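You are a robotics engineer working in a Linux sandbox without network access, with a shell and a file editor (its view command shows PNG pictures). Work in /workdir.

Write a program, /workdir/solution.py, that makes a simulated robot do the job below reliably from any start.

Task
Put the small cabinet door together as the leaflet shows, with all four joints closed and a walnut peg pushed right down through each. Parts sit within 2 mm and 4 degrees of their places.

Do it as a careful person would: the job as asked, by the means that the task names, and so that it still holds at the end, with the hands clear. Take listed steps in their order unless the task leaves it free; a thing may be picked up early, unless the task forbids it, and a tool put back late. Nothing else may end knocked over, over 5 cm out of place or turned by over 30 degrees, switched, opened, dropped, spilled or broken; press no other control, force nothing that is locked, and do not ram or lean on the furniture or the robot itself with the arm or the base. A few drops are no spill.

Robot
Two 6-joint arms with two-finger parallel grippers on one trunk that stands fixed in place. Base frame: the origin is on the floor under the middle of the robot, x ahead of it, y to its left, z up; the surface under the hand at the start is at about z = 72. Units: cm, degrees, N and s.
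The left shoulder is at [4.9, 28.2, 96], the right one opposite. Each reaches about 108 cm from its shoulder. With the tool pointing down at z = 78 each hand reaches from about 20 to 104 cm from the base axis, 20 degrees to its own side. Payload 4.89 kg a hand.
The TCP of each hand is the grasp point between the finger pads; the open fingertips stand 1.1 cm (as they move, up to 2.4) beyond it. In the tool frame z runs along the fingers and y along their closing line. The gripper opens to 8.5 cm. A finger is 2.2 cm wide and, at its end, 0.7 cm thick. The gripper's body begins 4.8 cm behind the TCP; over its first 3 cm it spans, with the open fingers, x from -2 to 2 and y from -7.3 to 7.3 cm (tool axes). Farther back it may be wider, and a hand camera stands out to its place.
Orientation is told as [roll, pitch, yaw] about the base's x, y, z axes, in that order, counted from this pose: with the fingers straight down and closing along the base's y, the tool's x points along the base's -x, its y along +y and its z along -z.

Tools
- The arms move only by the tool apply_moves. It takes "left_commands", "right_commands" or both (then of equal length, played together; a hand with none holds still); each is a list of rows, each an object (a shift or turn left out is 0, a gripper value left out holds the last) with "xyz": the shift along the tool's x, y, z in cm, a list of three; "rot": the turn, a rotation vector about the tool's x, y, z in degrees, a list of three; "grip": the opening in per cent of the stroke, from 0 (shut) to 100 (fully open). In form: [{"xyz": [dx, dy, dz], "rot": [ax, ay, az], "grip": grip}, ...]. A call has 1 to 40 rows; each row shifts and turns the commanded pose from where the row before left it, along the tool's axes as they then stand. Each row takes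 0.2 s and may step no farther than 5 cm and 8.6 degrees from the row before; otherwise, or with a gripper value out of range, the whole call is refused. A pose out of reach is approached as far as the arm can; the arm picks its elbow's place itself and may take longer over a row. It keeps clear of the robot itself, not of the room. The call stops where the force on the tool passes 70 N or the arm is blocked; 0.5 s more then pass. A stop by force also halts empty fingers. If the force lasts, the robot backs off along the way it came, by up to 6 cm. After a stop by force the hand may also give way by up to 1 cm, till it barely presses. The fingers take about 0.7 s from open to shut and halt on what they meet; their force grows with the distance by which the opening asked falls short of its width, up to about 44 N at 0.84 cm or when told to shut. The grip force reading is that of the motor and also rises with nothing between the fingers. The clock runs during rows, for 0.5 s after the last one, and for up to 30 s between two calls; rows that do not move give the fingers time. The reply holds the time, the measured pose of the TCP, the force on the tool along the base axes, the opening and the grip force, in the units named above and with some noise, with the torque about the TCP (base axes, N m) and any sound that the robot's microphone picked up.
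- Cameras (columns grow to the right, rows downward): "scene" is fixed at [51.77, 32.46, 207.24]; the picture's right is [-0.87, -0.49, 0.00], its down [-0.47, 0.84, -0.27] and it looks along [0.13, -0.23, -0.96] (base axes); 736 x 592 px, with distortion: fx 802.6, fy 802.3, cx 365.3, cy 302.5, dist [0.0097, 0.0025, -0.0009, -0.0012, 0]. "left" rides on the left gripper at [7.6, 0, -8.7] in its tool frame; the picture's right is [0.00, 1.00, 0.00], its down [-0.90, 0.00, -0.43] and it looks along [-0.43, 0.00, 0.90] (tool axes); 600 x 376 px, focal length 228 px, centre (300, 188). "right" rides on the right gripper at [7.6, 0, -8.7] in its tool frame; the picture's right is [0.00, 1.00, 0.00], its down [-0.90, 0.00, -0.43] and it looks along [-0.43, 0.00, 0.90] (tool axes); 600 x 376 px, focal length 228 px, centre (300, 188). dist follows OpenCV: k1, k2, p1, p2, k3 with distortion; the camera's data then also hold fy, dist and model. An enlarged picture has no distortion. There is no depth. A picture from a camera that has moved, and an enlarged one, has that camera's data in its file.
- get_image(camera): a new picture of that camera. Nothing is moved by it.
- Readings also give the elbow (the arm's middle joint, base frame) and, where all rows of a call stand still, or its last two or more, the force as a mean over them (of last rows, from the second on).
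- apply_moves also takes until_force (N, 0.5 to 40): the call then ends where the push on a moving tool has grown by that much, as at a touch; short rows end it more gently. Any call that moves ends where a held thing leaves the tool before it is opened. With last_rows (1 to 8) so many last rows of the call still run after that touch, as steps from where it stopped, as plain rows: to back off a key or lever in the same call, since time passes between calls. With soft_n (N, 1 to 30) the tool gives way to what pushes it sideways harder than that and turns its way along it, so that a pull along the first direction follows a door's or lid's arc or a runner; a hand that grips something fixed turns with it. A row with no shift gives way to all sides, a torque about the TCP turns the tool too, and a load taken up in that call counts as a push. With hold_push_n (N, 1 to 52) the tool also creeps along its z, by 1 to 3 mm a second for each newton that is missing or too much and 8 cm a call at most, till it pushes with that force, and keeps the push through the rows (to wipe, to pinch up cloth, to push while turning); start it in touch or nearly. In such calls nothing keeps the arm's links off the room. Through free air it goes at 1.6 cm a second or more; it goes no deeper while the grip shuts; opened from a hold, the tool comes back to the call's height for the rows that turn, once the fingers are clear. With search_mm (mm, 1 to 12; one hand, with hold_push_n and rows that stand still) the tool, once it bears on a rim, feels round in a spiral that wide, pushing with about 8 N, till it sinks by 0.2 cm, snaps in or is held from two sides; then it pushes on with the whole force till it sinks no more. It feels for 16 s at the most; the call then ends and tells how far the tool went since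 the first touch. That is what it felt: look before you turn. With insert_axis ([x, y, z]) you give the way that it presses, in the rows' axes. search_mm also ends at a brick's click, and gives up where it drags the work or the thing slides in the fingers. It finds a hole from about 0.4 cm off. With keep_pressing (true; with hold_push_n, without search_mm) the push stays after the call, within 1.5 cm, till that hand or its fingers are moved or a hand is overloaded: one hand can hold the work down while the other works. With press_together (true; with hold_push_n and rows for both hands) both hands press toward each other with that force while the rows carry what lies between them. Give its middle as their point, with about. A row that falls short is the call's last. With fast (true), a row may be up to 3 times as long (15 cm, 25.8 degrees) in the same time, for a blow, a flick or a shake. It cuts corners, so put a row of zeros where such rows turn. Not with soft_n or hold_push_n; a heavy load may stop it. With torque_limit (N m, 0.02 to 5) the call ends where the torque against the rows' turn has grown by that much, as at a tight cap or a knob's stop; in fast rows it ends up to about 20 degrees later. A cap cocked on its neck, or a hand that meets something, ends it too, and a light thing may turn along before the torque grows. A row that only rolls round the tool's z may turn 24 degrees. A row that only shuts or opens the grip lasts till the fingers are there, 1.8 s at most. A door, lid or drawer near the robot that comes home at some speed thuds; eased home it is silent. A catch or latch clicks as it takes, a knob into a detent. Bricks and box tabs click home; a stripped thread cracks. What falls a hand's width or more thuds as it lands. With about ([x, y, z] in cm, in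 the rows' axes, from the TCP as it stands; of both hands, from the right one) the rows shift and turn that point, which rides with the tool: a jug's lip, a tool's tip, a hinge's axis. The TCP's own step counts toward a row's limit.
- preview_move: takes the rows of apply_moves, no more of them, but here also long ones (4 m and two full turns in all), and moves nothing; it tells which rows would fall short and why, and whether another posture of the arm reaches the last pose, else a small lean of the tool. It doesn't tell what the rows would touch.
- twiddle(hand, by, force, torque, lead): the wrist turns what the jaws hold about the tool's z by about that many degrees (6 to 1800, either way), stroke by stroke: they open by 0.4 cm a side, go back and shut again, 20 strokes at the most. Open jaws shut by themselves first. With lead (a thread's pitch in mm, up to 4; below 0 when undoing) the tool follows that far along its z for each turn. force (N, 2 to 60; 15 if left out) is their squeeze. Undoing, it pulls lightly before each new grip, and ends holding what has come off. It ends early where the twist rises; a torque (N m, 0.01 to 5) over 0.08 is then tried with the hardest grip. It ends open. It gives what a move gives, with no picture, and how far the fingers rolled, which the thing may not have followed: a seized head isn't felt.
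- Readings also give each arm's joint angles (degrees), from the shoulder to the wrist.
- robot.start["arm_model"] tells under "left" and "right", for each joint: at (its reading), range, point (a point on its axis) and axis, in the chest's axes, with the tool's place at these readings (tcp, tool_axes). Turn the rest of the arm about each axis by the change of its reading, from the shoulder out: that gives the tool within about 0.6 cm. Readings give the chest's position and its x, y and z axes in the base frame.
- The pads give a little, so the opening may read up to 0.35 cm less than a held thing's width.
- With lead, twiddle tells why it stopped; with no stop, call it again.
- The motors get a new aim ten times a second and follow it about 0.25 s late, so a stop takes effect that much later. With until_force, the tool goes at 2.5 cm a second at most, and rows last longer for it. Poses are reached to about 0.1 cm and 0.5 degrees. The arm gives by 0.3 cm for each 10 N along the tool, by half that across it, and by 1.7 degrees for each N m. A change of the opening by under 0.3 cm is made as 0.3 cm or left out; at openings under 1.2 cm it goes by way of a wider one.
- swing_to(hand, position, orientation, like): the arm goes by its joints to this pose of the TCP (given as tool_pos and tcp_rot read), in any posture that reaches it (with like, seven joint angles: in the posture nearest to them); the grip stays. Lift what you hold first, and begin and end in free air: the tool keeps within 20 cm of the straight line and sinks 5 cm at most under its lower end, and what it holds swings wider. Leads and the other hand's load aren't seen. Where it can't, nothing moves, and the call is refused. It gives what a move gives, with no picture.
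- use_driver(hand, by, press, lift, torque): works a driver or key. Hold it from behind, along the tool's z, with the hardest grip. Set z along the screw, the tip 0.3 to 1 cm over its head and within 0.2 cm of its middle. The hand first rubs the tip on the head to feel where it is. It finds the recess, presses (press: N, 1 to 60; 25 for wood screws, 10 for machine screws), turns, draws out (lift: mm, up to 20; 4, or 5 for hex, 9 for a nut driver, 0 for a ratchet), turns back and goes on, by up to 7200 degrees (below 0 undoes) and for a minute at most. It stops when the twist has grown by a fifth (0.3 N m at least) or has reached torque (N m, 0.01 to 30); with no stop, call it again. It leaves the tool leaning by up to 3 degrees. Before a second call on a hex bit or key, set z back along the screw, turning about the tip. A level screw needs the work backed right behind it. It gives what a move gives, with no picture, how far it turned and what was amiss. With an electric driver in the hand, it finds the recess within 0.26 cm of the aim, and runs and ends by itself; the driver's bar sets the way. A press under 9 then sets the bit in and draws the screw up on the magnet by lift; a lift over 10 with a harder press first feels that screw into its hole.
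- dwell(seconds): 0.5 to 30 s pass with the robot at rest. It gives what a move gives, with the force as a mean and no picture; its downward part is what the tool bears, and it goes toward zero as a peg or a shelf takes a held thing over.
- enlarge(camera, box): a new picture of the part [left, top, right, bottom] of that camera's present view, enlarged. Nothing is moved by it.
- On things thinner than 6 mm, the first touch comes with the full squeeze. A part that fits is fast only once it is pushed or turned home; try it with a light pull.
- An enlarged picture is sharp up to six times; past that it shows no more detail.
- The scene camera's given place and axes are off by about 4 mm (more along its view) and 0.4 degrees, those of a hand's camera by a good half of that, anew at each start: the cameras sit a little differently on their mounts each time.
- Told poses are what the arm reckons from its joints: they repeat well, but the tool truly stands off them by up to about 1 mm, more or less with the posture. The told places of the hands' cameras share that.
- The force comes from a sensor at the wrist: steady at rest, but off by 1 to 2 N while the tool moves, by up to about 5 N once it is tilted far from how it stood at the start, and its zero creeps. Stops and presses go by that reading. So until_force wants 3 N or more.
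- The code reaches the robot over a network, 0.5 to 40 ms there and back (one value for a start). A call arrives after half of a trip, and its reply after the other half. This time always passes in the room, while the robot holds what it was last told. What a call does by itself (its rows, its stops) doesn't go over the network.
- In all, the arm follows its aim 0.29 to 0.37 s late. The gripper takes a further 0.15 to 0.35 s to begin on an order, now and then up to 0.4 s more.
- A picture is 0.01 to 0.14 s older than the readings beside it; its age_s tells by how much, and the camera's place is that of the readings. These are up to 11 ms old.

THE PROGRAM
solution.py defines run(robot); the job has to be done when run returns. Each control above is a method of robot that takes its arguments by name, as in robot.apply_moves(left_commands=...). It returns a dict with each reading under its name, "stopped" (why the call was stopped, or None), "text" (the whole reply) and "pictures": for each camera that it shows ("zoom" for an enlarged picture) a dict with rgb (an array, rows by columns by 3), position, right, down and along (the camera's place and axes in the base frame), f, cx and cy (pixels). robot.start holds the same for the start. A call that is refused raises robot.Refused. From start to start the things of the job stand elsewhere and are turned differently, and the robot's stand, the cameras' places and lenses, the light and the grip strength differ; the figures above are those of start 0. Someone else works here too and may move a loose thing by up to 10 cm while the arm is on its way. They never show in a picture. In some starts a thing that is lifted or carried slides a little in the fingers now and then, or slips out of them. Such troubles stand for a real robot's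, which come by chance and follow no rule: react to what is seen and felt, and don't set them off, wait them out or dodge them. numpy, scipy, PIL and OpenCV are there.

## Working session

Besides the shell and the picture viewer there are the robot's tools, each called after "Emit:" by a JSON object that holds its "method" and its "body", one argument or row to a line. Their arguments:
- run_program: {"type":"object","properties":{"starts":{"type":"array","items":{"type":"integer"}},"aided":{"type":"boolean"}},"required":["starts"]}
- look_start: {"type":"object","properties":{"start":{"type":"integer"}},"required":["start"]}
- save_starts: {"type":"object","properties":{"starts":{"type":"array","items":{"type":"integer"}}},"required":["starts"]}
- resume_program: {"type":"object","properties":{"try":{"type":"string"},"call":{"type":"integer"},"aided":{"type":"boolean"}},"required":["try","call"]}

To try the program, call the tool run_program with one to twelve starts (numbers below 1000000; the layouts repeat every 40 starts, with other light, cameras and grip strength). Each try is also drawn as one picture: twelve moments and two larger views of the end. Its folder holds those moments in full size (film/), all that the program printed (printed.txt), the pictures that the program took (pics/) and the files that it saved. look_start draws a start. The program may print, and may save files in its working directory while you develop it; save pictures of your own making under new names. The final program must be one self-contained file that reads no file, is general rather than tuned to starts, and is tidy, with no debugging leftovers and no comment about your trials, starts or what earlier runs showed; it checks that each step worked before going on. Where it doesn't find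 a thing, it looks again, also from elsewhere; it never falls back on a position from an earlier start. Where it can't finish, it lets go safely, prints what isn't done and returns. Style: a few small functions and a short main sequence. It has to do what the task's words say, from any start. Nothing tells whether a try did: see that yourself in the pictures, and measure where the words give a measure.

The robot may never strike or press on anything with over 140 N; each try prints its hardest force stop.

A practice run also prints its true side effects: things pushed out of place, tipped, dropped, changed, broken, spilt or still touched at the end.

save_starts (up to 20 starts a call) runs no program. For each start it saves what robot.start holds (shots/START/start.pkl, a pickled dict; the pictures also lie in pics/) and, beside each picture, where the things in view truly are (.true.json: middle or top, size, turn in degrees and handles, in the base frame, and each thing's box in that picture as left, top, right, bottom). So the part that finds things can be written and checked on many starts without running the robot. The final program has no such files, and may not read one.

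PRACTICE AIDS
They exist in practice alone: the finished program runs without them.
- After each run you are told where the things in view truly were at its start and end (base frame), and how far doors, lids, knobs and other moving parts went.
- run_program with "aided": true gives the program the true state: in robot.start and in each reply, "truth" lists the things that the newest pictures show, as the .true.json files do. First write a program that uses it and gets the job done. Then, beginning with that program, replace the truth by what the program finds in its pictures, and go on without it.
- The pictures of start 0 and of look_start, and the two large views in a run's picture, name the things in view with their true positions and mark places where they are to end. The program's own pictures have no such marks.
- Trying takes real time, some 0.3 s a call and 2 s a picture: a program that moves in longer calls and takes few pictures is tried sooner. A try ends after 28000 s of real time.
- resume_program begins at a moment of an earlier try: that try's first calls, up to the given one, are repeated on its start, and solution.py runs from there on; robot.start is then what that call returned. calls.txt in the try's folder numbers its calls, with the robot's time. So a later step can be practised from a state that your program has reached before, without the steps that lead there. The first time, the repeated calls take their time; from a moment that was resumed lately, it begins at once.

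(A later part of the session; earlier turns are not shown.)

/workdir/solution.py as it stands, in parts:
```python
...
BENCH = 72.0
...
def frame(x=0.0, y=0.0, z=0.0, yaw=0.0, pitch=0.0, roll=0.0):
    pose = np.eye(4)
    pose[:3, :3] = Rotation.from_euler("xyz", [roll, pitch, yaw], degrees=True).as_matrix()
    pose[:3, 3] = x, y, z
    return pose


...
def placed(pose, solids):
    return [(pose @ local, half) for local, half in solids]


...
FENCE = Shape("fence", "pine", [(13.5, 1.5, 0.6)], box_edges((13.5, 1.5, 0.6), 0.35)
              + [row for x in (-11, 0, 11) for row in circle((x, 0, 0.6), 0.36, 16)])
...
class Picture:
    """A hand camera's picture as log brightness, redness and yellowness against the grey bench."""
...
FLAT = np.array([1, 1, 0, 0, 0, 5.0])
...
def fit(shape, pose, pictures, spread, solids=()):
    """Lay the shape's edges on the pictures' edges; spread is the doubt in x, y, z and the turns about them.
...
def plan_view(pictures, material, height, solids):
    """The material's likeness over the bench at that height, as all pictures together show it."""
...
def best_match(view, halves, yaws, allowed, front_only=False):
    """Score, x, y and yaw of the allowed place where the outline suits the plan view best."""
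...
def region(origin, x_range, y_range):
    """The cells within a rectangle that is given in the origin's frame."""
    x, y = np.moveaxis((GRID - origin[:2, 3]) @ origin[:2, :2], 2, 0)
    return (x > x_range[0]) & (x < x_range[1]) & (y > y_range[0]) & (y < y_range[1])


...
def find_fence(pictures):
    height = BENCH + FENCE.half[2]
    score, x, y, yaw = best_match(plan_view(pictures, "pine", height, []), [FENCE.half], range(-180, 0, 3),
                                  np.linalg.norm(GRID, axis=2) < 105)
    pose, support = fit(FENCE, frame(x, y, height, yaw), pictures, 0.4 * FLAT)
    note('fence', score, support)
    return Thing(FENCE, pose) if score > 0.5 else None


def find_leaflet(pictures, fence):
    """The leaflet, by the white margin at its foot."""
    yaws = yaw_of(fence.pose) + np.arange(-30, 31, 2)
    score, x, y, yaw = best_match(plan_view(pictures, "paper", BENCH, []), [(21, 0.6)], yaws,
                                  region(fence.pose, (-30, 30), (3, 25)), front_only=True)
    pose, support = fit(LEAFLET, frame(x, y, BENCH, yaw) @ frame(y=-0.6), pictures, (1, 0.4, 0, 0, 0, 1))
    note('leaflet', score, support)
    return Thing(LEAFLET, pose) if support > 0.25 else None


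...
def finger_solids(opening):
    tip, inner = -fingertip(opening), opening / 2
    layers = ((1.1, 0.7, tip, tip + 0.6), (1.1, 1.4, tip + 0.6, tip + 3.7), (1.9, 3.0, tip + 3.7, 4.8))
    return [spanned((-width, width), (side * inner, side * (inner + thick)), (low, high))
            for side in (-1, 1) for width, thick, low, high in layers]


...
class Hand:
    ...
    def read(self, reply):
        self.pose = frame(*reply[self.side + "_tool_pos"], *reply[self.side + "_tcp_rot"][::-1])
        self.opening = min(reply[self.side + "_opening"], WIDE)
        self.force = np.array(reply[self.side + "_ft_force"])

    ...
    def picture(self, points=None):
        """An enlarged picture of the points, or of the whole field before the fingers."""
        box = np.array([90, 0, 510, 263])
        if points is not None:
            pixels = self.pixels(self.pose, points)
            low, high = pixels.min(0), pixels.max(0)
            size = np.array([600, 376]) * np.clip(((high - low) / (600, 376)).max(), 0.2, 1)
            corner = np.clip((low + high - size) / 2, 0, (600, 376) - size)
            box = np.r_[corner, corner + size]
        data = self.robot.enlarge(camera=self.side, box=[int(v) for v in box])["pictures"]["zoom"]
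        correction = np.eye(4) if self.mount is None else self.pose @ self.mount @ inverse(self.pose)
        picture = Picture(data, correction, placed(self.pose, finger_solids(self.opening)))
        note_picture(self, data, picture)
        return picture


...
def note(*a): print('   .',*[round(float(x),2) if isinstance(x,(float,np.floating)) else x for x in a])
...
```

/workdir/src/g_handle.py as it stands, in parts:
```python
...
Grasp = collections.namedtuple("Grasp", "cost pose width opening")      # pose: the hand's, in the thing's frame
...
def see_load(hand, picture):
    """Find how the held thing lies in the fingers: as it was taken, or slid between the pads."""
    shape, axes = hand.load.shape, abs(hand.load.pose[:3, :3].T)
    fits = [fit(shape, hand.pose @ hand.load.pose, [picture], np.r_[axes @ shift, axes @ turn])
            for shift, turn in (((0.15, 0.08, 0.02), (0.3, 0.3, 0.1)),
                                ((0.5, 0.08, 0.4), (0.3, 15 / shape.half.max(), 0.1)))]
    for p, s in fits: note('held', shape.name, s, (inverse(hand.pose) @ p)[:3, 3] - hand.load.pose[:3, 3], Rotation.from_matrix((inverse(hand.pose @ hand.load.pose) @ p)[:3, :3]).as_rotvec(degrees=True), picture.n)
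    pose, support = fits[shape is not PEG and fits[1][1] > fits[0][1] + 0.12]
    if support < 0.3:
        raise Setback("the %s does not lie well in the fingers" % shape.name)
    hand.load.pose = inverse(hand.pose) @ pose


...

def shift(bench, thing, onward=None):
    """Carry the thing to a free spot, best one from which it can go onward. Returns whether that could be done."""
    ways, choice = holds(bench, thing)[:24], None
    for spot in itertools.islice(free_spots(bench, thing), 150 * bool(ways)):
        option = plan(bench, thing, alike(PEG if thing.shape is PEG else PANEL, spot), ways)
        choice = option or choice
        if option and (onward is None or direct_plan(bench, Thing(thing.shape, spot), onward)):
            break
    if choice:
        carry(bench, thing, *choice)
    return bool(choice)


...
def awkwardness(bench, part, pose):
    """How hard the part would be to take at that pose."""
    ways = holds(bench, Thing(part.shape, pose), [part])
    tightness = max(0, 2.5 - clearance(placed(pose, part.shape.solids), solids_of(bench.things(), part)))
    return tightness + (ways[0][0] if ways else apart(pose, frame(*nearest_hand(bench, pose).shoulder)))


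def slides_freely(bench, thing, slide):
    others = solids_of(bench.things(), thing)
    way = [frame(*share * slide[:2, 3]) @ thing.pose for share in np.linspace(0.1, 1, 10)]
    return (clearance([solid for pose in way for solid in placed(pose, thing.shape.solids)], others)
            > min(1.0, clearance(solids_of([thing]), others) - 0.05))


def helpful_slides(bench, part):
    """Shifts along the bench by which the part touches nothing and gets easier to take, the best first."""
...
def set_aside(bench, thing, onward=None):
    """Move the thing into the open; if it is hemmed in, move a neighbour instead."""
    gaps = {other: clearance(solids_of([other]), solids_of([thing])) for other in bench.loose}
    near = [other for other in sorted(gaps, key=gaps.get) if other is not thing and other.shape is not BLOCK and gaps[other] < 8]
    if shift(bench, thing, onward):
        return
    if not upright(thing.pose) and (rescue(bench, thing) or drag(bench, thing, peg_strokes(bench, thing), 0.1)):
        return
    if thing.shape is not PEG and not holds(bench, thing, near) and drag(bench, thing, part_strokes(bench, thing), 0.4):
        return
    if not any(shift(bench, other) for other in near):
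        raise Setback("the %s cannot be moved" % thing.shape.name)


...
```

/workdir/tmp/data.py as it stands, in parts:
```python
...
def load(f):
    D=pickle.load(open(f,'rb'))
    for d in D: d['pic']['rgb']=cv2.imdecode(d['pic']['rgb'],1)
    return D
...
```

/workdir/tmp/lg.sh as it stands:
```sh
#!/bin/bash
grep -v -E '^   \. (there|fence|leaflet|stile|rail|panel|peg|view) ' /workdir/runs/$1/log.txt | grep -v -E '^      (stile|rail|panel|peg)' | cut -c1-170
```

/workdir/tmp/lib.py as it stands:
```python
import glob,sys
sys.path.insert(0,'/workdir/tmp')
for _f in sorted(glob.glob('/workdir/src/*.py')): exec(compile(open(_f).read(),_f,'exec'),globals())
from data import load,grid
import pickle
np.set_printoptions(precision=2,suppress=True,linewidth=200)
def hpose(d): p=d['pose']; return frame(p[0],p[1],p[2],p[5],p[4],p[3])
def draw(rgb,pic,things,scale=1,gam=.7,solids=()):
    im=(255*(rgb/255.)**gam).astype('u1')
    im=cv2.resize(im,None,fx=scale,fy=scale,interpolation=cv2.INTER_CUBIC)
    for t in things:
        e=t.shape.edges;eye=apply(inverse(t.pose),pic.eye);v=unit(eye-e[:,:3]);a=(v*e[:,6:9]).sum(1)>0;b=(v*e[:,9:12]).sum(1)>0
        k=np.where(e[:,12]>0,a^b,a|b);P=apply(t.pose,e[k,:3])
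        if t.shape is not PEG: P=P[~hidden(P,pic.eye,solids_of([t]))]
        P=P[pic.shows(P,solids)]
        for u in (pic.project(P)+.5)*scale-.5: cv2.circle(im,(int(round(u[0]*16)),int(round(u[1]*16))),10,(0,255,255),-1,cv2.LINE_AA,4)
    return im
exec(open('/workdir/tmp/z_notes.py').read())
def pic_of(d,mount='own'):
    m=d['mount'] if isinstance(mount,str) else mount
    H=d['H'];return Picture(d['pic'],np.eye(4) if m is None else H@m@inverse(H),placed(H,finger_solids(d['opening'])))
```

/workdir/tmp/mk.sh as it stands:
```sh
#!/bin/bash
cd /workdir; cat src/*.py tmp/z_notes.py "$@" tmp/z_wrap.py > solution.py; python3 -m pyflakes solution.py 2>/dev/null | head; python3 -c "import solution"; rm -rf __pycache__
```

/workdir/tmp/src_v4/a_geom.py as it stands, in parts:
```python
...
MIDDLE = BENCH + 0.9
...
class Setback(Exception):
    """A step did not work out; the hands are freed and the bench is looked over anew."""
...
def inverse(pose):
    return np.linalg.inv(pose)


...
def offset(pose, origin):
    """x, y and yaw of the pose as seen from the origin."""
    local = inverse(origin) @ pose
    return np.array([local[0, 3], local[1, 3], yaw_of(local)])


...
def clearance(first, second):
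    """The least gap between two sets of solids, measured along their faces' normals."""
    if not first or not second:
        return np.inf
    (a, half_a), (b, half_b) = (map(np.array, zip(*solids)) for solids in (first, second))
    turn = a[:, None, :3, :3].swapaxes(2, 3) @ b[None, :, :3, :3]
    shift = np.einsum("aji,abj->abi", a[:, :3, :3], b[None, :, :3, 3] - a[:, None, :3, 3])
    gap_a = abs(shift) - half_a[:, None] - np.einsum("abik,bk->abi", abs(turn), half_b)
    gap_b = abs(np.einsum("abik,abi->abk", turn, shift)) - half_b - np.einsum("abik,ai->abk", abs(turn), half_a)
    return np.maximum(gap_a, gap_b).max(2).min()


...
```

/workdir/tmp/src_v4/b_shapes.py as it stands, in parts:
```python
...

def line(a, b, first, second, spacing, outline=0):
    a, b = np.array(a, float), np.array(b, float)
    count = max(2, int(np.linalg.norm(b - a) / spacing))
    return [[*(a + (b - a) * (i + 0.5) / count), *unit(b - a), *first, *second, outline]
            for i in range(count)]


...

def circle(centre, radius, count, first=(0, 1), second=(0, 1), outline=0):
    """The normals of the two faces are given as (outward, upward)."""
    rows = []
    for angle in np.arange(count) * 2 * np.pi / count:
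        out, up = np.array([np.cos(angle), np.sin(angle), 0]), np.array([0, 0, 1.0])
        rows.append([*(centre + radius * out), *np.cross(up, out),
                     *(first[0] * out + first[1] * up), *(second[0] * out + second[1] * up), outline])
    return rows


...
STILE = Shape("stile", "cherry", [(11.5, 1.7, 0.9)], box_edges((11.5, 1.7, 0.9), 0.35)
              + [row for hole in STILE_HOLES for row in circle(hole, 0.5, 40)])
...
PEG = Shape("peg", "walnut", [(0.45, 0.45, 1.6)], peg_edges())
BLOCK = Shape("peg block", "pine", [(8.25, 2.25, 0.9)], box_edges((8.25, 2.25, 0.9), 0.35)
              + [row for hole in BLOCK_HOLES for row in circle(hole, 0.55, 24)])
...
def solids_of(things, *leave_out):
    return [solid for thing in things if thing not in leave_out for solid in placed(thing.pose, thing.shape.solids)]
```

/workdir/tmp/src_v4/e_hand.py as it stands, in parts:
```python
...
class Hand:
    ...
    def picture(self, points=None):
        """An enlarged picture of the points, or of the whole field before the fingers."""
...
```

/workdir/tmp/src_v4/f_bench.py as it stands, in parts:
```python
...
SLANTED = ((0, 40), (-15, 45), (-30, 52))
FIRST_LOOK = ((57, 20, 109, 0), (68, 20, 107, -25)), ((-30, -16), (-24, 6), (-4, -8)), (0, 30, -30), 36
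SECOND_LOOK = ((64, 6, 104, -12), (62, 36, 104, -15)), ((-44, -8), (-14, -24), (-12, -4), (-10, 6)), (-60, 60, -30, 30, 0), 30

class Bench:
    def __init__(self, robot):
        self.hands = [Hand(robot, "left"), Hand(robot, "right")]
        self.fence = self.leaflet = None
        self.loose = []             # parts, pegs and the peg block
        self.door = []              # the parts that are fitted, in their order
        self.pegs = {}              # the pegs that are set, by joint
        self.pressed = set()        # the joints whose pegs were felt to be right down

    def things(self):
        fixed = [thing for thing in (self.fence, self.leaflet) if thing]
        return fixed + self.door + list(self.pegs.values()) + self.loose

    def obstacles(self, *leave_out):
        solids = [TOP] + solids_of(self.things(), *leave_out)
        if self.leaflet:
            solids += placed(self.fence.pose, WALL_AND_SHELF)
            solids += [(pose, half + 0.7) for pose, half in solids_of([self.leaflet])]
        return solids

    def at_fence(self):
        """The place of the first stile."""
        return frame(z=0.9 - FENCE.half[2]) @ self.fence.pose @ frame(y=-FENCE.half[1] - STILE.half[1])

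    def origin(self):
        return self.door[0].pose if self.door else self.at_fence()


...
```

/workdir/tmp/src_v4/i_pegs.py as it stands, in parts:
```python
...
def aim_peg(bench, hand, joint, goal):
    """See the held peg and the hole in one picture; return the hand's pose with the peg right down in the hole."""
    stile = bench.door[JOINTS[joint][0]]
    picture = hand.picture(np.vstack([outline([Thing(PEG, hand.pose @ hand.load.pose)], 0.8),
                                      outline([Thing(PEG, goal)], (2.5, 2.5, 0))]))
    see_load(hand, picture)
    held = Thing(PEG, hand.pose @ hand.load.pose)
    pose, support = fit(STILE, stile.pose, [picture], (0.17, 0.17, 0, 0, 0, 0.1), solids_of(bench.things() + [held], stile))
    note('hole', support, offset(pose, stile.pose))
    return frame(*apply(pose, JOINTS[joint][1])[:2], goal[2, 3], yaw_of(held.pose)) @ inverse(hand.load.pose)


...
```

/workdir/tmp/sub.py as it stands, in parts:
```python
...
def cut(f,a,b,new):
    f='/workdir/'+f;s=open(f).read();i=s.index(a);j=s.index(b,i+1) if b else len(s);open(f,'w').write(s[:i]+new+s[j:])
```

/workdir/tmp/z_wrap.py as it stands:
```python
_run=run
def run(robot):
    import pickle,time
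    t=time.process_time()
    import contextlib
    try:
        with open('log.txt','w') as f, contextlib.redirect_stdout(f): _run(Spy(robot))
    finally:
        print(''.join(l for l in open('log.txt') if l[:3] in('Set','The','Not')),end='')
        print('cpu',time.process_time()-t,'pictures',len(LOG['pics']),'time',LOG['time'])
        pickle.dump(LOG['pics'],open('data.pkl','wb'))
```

```bash
cd /workdir; tmp/lg.sh 027_start12 | head -50
```

```text
   . track stile 0.92 [-0.    0.06  0.07]
   . track rail 0.93 [-0.02 -0.05 -0.  ]
   . track rail 0.9 [-0.01 -0.03 -0.15]
   . track panel 0.86 [0.08 0.06 0.12]
   . track stile 0.76 [-0.04  0.02  0.07]
   DOOR [ 0.13 -0.06  0.07] [-0.02  0.05 -0.  ] [ 0.01 -0.03 -0.15] [ 0.08 -0.06  0.12] [0.04 0.02 0.07]
SURVEY fence [86.19  5.69] -134.94 leaflet [ 5.61 14.64 -3.88]
SURVEY fence [86.19  5.69] -134.97 leaflet [ 5.73 14.66 -3.78]
   . PEG 1 1051.7
   . DRAG peg right [-0.04 -0.6 ] [73.46 -0.66] [-0.25 -3.99]
   . track peg 0.98 [ 0.    0.01 -0.  ]
   . rubbed [-0.2 -0.5 10.7] [ 0.01  0.01 -0.02]
   . track peg 0.83 [0.   0.06 0.  ]
   . FETCH peg right cost 1.0 [73.2  -3.71] -> [62.71 -0.54]
   . track peg 1.0 [0.   0.05 0.  ]
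   . settled [-0.01 -0.04  0.  ] -0.22
   . took peg 3.2
   . way peg 78 3 0.0 8.0 12.73
   . held peg 0.46 [-0.06 -0.06 -0.  ] [ 0.01 -0.    0.  ] 26
   . held peg 1.0 [ 0.17 -0.14 -0.3 ] [ 0.02 -0.02 -0.26] 26
   . FETCH peg left cost 0.0 [62.7  -0.57] -> [58.47 -0.54]
   . track peg 0.95 [ 0.   -0.03  0.  ]
   . settled [-0.02 -0.01 -0.03] 0.18
   . took peg 0.94
   . way peg 78 2 0.0 0.0 3.2
   . held peg 0.62 [-0.12  0.02  0.  ] [0.05 0.01 0.  ] 28
   . held peg 0.54 [-0.    0.02 -0.18] [ 0.03  1.03 -0.  ] 28
   . FETCH peg left cost 0.0 [58.49 -0.57] -> [76.73  1.38]
   . track peg 0.91 [-0.04  0.01  0.  ]
   . settled [0.01 0.01 0.07] -0.29
   . took peg 0.94
   . way peg 80 2 6.0 6.0 19.44
   . held peg 0.68 [ 0.05 -0.08  0.  ] [ 0.04  0.   -0.  ] 30
   . held peg 0.7 [ 0.04 -0.08  0.01] [ 0.02 -0.18  0.  ] 30
   . hole 0.91 [-0.04 -0.03  0.02]
   . settled [-0.03  0.01  0.04] 0.0
      STOP left stopped in row 22 (left hand): the force on the tool changed by as muc [76.73  1.53 76.79] [ 0.3 -0.1  0.2]
   . sunk [-0.01  0.02  0.01] [ 0.3 -0.1  0.2]
      STOP left stopped in row 27 (left hand): the force on the tool changed by as muc [76.81  1.34 77.93] [0.1 0.  1.5]
   . pressed 0.04 [0.1 0.  1.5]
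   . PEG 2 1194.7
   . FETCH peg left cost 0.0 [66.88 24.93] -> [71.59  6.43]
   . track peg 0.91 [0.   0.06 0.  ]
   . settled [-0.03 -0.    0.05] 0.1
   . took peg 0.94
   . way peg 78 4 10.0 12.0 24.14
   . held peg 0.79 [ 0.05 -0.1   0.  ] [-0.06  0.05  0.  ] 32
   . held peg 0.77 [ 0.05 -0.11  0.  ] [-0.05  0.35  0.  ] 32
   . hole 0.95 [ 0.01  0.05 -0.01]
   . settled [ 0.08  0.02 -0.01] -0.0
```

```bash
cd /workdir; cat > tmp/strip.py <<'E'
import glob,re
s=''.join(open(f).read() for f in sorted(glob.glob('/workdir/src/*.py')))
s='\n'.join(l for l in s.split('\n') if not re.search(r'\bnote(_\w+)?\(',l))
def sub(a,b):
    global s
    assert s.count(a)==1,(a,s.count(a));s=s.replace(a,b)
sub('''    pose, support = fit(FENCE, frame(x, y, height, yaw), pictures, 0.4 * FLAT)
''','''    pose, _ = fit(FENCE, frame(x, y, height, yaw), pictures, 0.4 * FLAT)
''')
sub('''    score, x, y, yaw = best_match(plan_view(pictures, "paper", BENCH, []), [(21, 0.6)], yaws,
                                  region(''','''    _, x, y, yaw = best_match(plan_view(pictures, "paper", BENCH, []), [(21, 0.6)], yaws,
                              region(''')
sub('''        picture = Picture(data, correction, placed(self.pose, finger_solids(self.opening)))
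        return picture
''','''        return Picture(data, correction, placed(self.pose, finger_solids(self.opening)))
''')
open('/workdir/solution.py','w').write(s.rstrip()+'\n')
E
python3 tmp/strip.py; python3 -m pyflakes solution.py; grep -n "LOG\|note\|truth" solution.py; awk 'length>120{print FILENAME":"FNR": "length}' solution.py; wc solution.py; grep -c "def " solution.py; grep -n "support" solution.py
```

```text
solution.py:411: 121
solution.py:547: 128
solution.py:591: 126
solution.py:831: 121
solution.py:1019: 123
solution.py:1029: 126
solution.py:1039: 137
solution.py:1083: 129
solution.py:1318: 124
 1422  8727 68277 solution.py
136
391:    pose, support = fit(LEAFLET, frame(x, y, BENCH, yaw) @ frame(y=-0.6), pictures, (1, 0.4, 0, 0, 0, 1))
392:    return Thing(LEAFLET, pose) if support > 0.25 else None
400:    pose, support = fit(shape, frame(x, y, MIDDLE, yaw), pictures, 0.4 * FLAT, solids)
406:    pose, support = fit(shape, pose, pictures, 0.3 * FLAT, solids)
407:    return Thing(shape, pose) if score > 0.55 and support > 0.35 else None
437:        pose, support = fit(PEG, pose, pictures, 0.15 * peg_freedom(pose), solids_of(known))
438:        found.append((score * support ** 2, pose))
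753:    pose, support = fit(thing.shape, thing.pose, pictures, doubt * freedom, solids)
755:    if support < 0.4 or presence(Thing(thing.shape, pose), pictures, solids) < needed:
913:    pose, support = fits[shape is not PEG and fits[1][1] > fits[0][1] + 0.12]
914:    if support < 0.3:
1318:    pose, support = fit(STILE, stile.pose, [picture], (0.17, 0.17, 0, 0, 0, 0.1), solids_of(bench.things() + [held], stile))
python3.13: No module named pyflakes
```

```bash
cd /workdir; cat > tmp/lint.py <<'E'
import ast,builtins,collections
src=open('/workdir/solution.py').read();t=ast.parse(src)
loads=collections.Counter(n.id for n in ast.walk(t) if isinstance(n,ast.Name) and isinstance(n.ctx,ast.Load))
attrs=collections.Counter(n.attr for n in ast.walk(t) if isinstance(n,ast.Attribute) and isinstance(n.ctx,ast.Load))
top=set()
for n in t.body:
    names=[n.name] if isinstance(n,(ast.FunctionDef,ast.ClassDef)) else [x.id for x in ast.walk(n) if isinstance(x,ast.Name) and isinstance(x.ctx,ast.Store)] if isinstance(n,ast.Assign) else [(a.asname or a.name) for a in n.names] if isinstance(n,(ast.Import,ast.ImportFrom)) else []
    top|=set(names)
    for x in names:
        if not loads[x]: print('unused top',x)
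for f in ast.walk(t):
    if isinstance(f,ast.FunctionDef):
        st={n.id for n in ast.walk(f) if isinstance(n,ast.Name) and isinstance(n.ctx,ast.Store)}|{a.arg for g in ast.walk(f) if isinstance(g,ast.arguments) for a in g.args+[x for x in (g.vararg,g.kwarg) if x]}|{g.name for g in ast.walk(f) if isinstance(g,(ast.FunctionDef,ast.ExceptHandler)) and g is not f and g.name}
        ld={n.id for n in ast.walk(f) if isinstance(n,ast.Name) and isinstance(n.ctx,ast.Load)}
        for x in st-ld-{'_','self'}: print('unused in',f.name,x)
        for x in ld-st-top-set(dir(builtins)): print('undefined in',f.name,x)
        for x in st&top: print('shadows in',f.name,x)
        if not loads[f.name] and not attrs[f.name] and f.name not in('run','__init__'): print('unused def',f.name)
        if f.end_lineno-f.lineno>24: print('long',f.name,f.end_lineno-f.lineno+1)
for n in ast.walk(t):
    if isinstance(n,ast.Attribute) and isinstance(n.ctx,ast.Store) and not attrs[n.attr]: print('unused attr',n.attr)
E
python3 tmp/lint.py; cat runs/02[0-7]*/log.txt | grep "^   \. hole" | awk '{print $3}' | sort -n | head -8 | tr '\n' ' '; for n in 411 547 591 831 1019 1029 1039 1083; do sed -n ${n}p solution.py; done
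```

```text
unused top run
shadows in frame x
shadows in wrap angle
shadows in clearance shift
shadows in line outline
shadows in circle outline
shadows in circle angle
shadows in peg_edges angle
shadows in nearest_edges shift
shadows in fit shift
shadows in region x
shadows in find_fence x
shadows in find_leaflet x
shadows in find_part x
shadows in ground x
shadows in find_peg x
shadows in lying_peg x
shadows in overview x
shadows in part_grasps length
shadows in see_load shift
shadows in see_load fits
shadows in free_spots x
shadows in helpful_slides length
shadows in helpful_slides angle
shadows in peg_place stile
shadows in peg_place hole
shadows in misplacement x
unused in aim_peg support
shadows in aim_peg stile
shadows in arm x
undefined in move step
undefined in apparent mount
undefined in apparent part
undefined in misfit apparent
unused attr force
0.74 0.76 0.78 0.79 0.8 0.8 0.82 0.83     """Cell by cell, the height above the bench of the things' tops, and of the middle of a peg in one of their holes."""
        if self.load and ("left the tool" in str(reply["stopped"]) or self.opening < 2 * self.load.shape.half[:2].min() - 0.45):
SECOND_LOOK = ((64, 6, 104, -12), (62, 36, 104, -15)), ((-44, -8), (-14, -24), (-12, -4), (-10, 6)), (-60, 60, -30, 30, 0), 30
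    return [Grasp((65 - pitch) / 6, frame(roll=end) @ frame(-0.42, 0, 0.9, pitch=pitch) @ frame(x=1.1) @ lift, 0.95, 2.6)
    costs = [(awkwardness(bench, part, slide @ part.pose), slide) for slide in slides if slides_freely(bench, part, slide)]
    for slide, share, pitch in itertools.product(helpful_slides(bench, part), (0, 0.25, 0.5, 0.8), (-15, -25, -33, -40, -47)):
    for pitch, slide, side, along, yaw in itertools.product((0, -14, -26), slides, (0, -0.5, 0.5, -0.8, 0.8), (0, -0.6, 0.6), (90, -90)):
    near = [other for other in sorted(gaps, key=gaps.get) if other is not thing and other.shape is not BLOCK and gaps[other] < 8]
```

```bash
cd /workdir; cat > tmp/e.py <<'E'
from sub import *
sub('src/d_find.py','''    """Cell by cell, the height above the bench of the things' tops, and of the middle of a peg in one of their holes."""''',
'''    """Cell by cell, the height above the bench of the things' tops, and of a peg's middle in one of their holes."""''')
sub('src/e_hand.py','''        if self.load and ("left the tool" in str(reply["stopped"]) or self.opening < 2 * self.load.shape.half[:2].min() - 0.45):
''','''        if self.load and ("left the tool" in str(reply["stopped"])
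                          or self.opening < 2 * self.load.shape.half[:2].min() - 0.45):
''')
cut('src/f_bench.py','FIRST_LOOK =','class Bench','''# Stations high over the bench (x, y, z, pitch), spots in the fence's frame, and the turns and distance to see them from.
FIRST_LOOK = ((57, 20, 109, 0), (68, 20, 107, -25)), ((-30, -16), (-24, 6), (-4, -8)), (0, 30, -30), 36
SECOND_LOOK = (((64, 6, 104, -12), (62, 36, 104, -15)), ((-44, -8), (-14, -24), (-12, -4), (-10, 6)),
               (-60, 60, -30, 30, 0), 30)


''')
sub('src/f_bench.py',"# Stations high over the bench (x, y, z, pitch), spots in the fence's frame, and the turns and distance to see them from.","# Stations over the bench (x, y, z, pitch), spots in the fence's frame, and the turns and distance to see those from.")
sub('src/g_handle.py','''    return [Grasp((65 - pitch) / 6, frame(roll=end) @ frame(-0.42, 0, 0.9, pitch=pitch) @ frame(x=1.1) @ lift, 0.95, 2.6)
''','''    return [Grasp((65 - pitch) / 6, frame(roll=end) @ frame(-0.42, 0, 0.9, pitch=pitch) @ frame(1.1) @ lift, 0.95, 2.6)
''')
sub('src/g_handle.py','''    costs = [(awkwardness(bench, part, slide @ part.pose), slide) for slide in slides if slides_freely(bench, part, slide)]
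''','''    costs = [(awkwardness(bench, part, slide @ part.pose), slide)
             for slide in slides if slides_freely(bench, part, slide)]
''')
sub('src/g_handle.py','''    for slide, share, pitch in itertools.product(helpful_slides(bench, part), (0, 0.25, 0.5, 0.8), (-15, -25, -33, -40, -47)):
''','''    slides = helpful_slides(bench, part)
    for slide, share, pitch in itertools.product(slides, (0, 0.25, 0.5, 0.8), (-15, -25, -33, -40, -47)):
''')
sub('src/g_handle.py','''    for pitch, slide, side, along, yaw in itertools.product((0, -14, -26), slides, (0, -0.5, 0.5, -0.8, 0.8), (0, -0.6, 0.6), (90, -90)):
''','''    spots = list(itertools.product((0, -0.5, 0.5, -0.8, 0.8), (0, -0.6, 0.6)))
    for pitch, slide, (side, along), yaw in itertools.product((0, -14, -26), slides, spots, (90, -90)):
''')
sub('src/g_handle.py','''    near = [other for other in sorted(gaps, key=gaps.get) if other is not thing and other.shape is not BLOCK and gaps[other] < 8]
''','''    near = [other for other in sorted(gaps, key=gaps.get)
            if other is not thing and other.shape is not BLOCK and gaps[other] < 8]
''')
sub('src/i_pegs.py','''    pose, support = fit(STILE, stile.pose, [picture], (0.17, 0.17, 0, 0, 0, 0.1), solids_of(bench.things() + [held], stile))
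    note('hole', support, offset(pose, stile.pose))
''','''    solids = solids_of(bench.things() + [held], stile)
    pose, support = fit(STILE, stile.pose, [picture], (0.17, 0.17, 0, 0, 0, 0.1), solids)
    note('hole', support, offset(pose, stile.pose))
    if support < 0.4:
        raise Setback("the hole for a peg is not where it was")
''')
# no names that hide functions
sub('src/a_geom.py','''    shift = np.einsum("aji,abj->abi"''','''    step = np.einsum("aji,abj->abi"''')
sub('src/a_geom.py','gap_a = abs(shift)','gap_a = abs(step)')
sub('src/a_geom.py','turn, shift))','turn, step))')
import re
for f,a,b in (('src/b_shapes.py',r'outline=0','rim=0'),):
    pass
sub('src/b_shapes.py','def line(a, b, first, second, spacing, outline=0):','def line(a, b, first, second, spacing, outline_only=0):')
sub('src/b_shapes.py','*first, *second, outline]','*first, *second, outline_only]')
sub('src/b_shapes.py','second=(0, 1), outline=0):','second=(0, 1), outline_only=0):')
sub('src/b_shapes.py','second[1] * up), outline])','second[1] * up), outline_only])')
sub('src/g_handle.py','def shift(bench, thing, onward=None):','def relocate(bench, thing, onward=None):')
sub('src/g_handle.py','if shift(bench, thing, onward):','if relocate(bench, thing, onward):')
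sub('src/g_handle.py','any(shift(bench, other)','any(relocate(bench, other)')
cut('src/g_handle.py','    fits = [fit(shape','    if support < 0.3:','''    kept, slid = (fit(shape, hand.pose @ hand.load.pose, [picture], np.r_[axes @ shift, axes @ turn])
                  for shift, turn in (((0.15, 0.08, 0.02), (0.3, 0.3, 0.1)),
                                      ((0.5, 0.08, 0.4), (0.3, 15 / shape.half.max(), 0.1))))
    for p, s in (kept, slid): note('held', shape.name, s, (inverse(hand.pose) @ p)[:3, 3] - hand.load.pose[:3, 3], Rotation.from_matrix((inverse(hand.pose @ hand.load.pose) @ p)[:3, :3]).as_rotvec(degrees=True), picture.n)
    pose, support = slid if shape is not PEG and slid[1] > kept[1] + 0.12 else kept
''')
sub('src/d_find.py','''    pose, support = fit(shape, frame(x, y, MIDDLE, yaw), pictures, 0.4 * FLAT, solids)''','''    pose, _ = fit(shape, frame(x, y, MIDDLE, yaw), pictures, 0.4 * FLAT, solids)''')
sub('tmp/strip.py',"open('/workdir/solution.py'","""sub('''        self.force = np.array(reply[self.side + "_ft_force"])
''','')
open('/workdir/solution.py'""")
E
cd tmp; python3 e.py; cd ..; python3 tmp/strip.py; python3 tmp/lint.py | grep -v " \(x\|angle\|length\|hole\|stile\)$"; awk 'length>120{print FILENAME":"FNR": "length}' solution.py; grep -n "shift(" solution.py tmp/sim.py; grep -n "^$" solution.py | wc -l
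```

```text
unused top run
undefined in move step
undefined in apparent part
undefined in apparent mount
undefined in misfit apparent
solution.py:273:def best_shift(slopes, contrast, spread):
solution.py:307:            change = best_shift(slopes, contrast, spread * (1, 0.3)[stage])
285
```

```bash
cd /workdir; tmp/mk.sh; export OMP_NUM_THREADS=1; (python3 tmp/sim.py 0 60 2 > tmp/o1.txt 2>&1 & python3 tmp/sim.py 1 60 2 > tmp/o2.txt 2>&1; wait); cat tmp/o1.txt tmp/o2.txt | cut -c1-150 | sort -n | head -70
```

```text
0 OK {'calls': 247, 'pics': 60, 'far': 0, 'takes': 15} 15 {}
panel 34 height,points,exposed,straight exposed,length [77.35  3.74  8.29 22.59 45.98] [80.    4.   38.   46.   72.29]
panel 38 height,points,exposed,straight exposed,length [77.32  3.66  7.68 22.37 40.87] [78.    4.   28.   50.   63.49]
peg 130 height,points,exposed,straight exposed,length [78.55  3.39  6.95 16.54 38.29] [82.    4.   18.   44.   80.83]
peg 138 height,points,exposed,straight exposed,length [78.57  3.33  7.38 16.29 36.7 ] [82.    4.   22.   46.   82.29]
rail 74 height,points,exposed,straight exposed,length [76.76  3.05  5.62 14.22 28.47] [80.    4.   20.   48.   69.06]
rail 79 height,points,exposed,straight exposed,length [76.48  2.97  5.75 11.72 25.68] [78.    4.   18.   38.   65.58]
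stile 68 height,points,exposed,straight exposed,length [77.18  3.04 15.32 21.21 25.  ] [80.    4.   44.   54.   67.75]
stile 73 height,points,exposed,straight exposed,length [77.67  2.92 16.33 22.85 24.95] [80.    4.   44.   52.   62.16]
1 OK {'calls': 241, 'pics': 59, 'far': 0, 'takes': 15} 13 {}
2 OK {'calls': 229, 'pics': 57, 'far': 0, 'takes': 14} 13 {}
3 OK {'calls': 239, 'pics': 59, 'far': 0, 'takes': 15} 12 {}
4 OK {'calls': 220, 'pics': 55, 'far': 0, 'takes': 13} 11 {}
5 OK {'calls': 251, 'pics': 61, 'far': 0, 'takes': 16} 15 {}
6 OK {'calls': 251, 'pics': 61, 'far': 0, 'takes': 16} 14 {}
7 OK {'calls': 223, 'pics': 55, 'far': 0, 'takes': 13} 11 {}
8 OK {'calls': 214, 'pics': 55, 'far': 0, 'takes': 13} 10 {}
9 OK {'calls': 267, 'pics': 82, 'far': 0, 'takes': 14} 17 {}
10 OK {'calls': 250, 'pics': 60, 'far': 0, 'takes': 16} 13 {}
11 OK {'calls': 263, 'pics': 83, 'far': 0, 'takes': 15} 11 {}
12 OK {'calls': 223, 'pics': 57, 'far': 0, 'takes': 14} 9 {}
13 OK {'calls': 239, 'pics': 59, 'far': 0, 'takes': 15} 11 {}
14 OK {'calls': 226, 'pics': 56, 'far': 0, 'takes': 14} 10 {}
15 OK {'calls': 250, 'pics': 61, 'far': 0, 'takes': 16} 12 {}
16 OK {'calls': 237, 'pics': 59, 'far': 0, 'takes': 15} 11 {}
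17 OK {'calls': 242, 'pics': 61, 'far': 0, 'takes': 16} 12 {}
18 OK {'calls': 231, 'pics': 59, 'far': 0, 'takes': 15} 12 {}
19 OK {'calls': 240, 'pics': 58, 'far': 0, 'takes': 15} 12 {}
20 OK {'calls': 232, 'pics': 57, 'far': 0, 'takes': 14} 11 {}
21 OK {'calls': 242, 'pics': 59, 'far': 0, 'takes': 15} 11 {}
22 OK {'calls': 234, 'pics': 59, 'far': 0, 'takes': 14} 12 {}
23 OK {'calls': 227, 'pics': 57, 'far': 0, 'takes': 14} 12 {}
24 OK {'calls': 230, 'pics': 57, 'far': 0, 'takes': 14} 12 {}
25 OK {'calls': 225, 'pics': 57, 'far': 0, 'takes': 14} 13 {}
26 OK {'calls': 236, 'pics': 59, 'far': 0, 'takes': 15} 14 {}
27 OK {'calls': 226, 'pics': 57, 'far': 0, 'takes': 14} 12 {}
28 OK {'calls': 217, 'pics': 55, 'far': 0, 'takes': 13} 11 {}
29 OK {'calls': 232, 'pics': 57, 'far': 0, 'takes': 14} 13 {}
30 OK {'calls': 243, 'pics': 58, 'far': 0, 'takes': 15} 14 {}
31 OK {'calls': 234, 'pics': 57, 'far': 0, 'takes': 14} 12 {}
32 OK {'calls': 228, 'pics': 57, 'far': 0, 'takes': 14} 13 {}
33 OK {'calls': 230, 'pics': 57, 'far': 0, 'takes': 14} 12 {}
34 OK {'calls': 220, 'pics': 55, 'far': 0, 'takes': 13} 11 {}
35 OK {'calls': 239, 'pics': 59, 'far': 0, 'takes': 15} 13 {}
36 OK {'calls': 237, 'pics': 59, 'far': 0, 'takes': 15} 13 {}
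37 OK {'calls': 220, 'pics': 55, 'far': 0, 'takes': 13} 10 {}
38 OK {'calls': 224, 'pics': 57, 'far': 0, 'takes': 14} 12 {}
39 OK {'calls': 259, 'pics': 81, 'far': 0, 'takes': 14} 11 {}
40 OK {'calls': 240, 'pics': 58, 'far': 0, 'takes': 15} 12 {}
41 OK {'calls': 253, 'pics': 81, 'far': 0, 'takes': 14} 11 {}
42 OK {'calls': 235, 'pics': 59, 'far': 0, 'takes': 15} 13 {}
43 OK {'calls': 230, 'pics': 57, 'far': 0, 'takes': 14} 12 {}
44 OK {'calls': 237, 'pics': 59, 'far': 0, 'takes': 15} 13 {}
45 OK {'calls': 250, 'pics': 61, 'far': 0, 'takes': 16} 13 {}
46 OK {'calls': 253, 'pics': 63, 'far': 0, 'takes': 17} 14 {}
47 OK {'calls': 233, 'pics': 59, 'far': 0, 'takes': 14} 15 {}
48 OK {'calls': 235, 'pics': 59, 'far': 0, 'takes': 15} 11 {}
49 OK {'calls': 227, 'pics': 56, 'far': 0, 'takes': 14} 10 {}
50 OK {'calls': 229, 'pics': 57, 'far': 0, 'takes': 14} 11 {}
51 OK {'calls': 241, 'pics': 59, 'far': 0, 'takes': 15} 11 {}
52 OK {'calls': 227, 'pics': 57, 'far': 0, 'takes': 14} 11 {}
53 OK {'calls': 247, 'pics': 61, 'far': 0, 'takes': 16} 12 {}
54 OK {'calls': 227, 'pics': 57, 'far': 0, 'takes': 14} 11 {}
55 OK {'calls': 229, 'pics': 57, 'far': 0, 'takes': 14} 9 {}
56 OK {'calls': 222, 'pics': 57, 'far': 0, 'takes': 14} 10 {}
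57 OK {'calls': 260, 'pics': 63, 'far': 0, 'takes': 17} 12 {}
58 OK {'calls': 237, 'pics': 59, 'far': 0, 'takes': 15} 11 {}
59 OK {'calls': 240, 'pics': 59, 'far': 0, 'takes': 15} 10 {}
```

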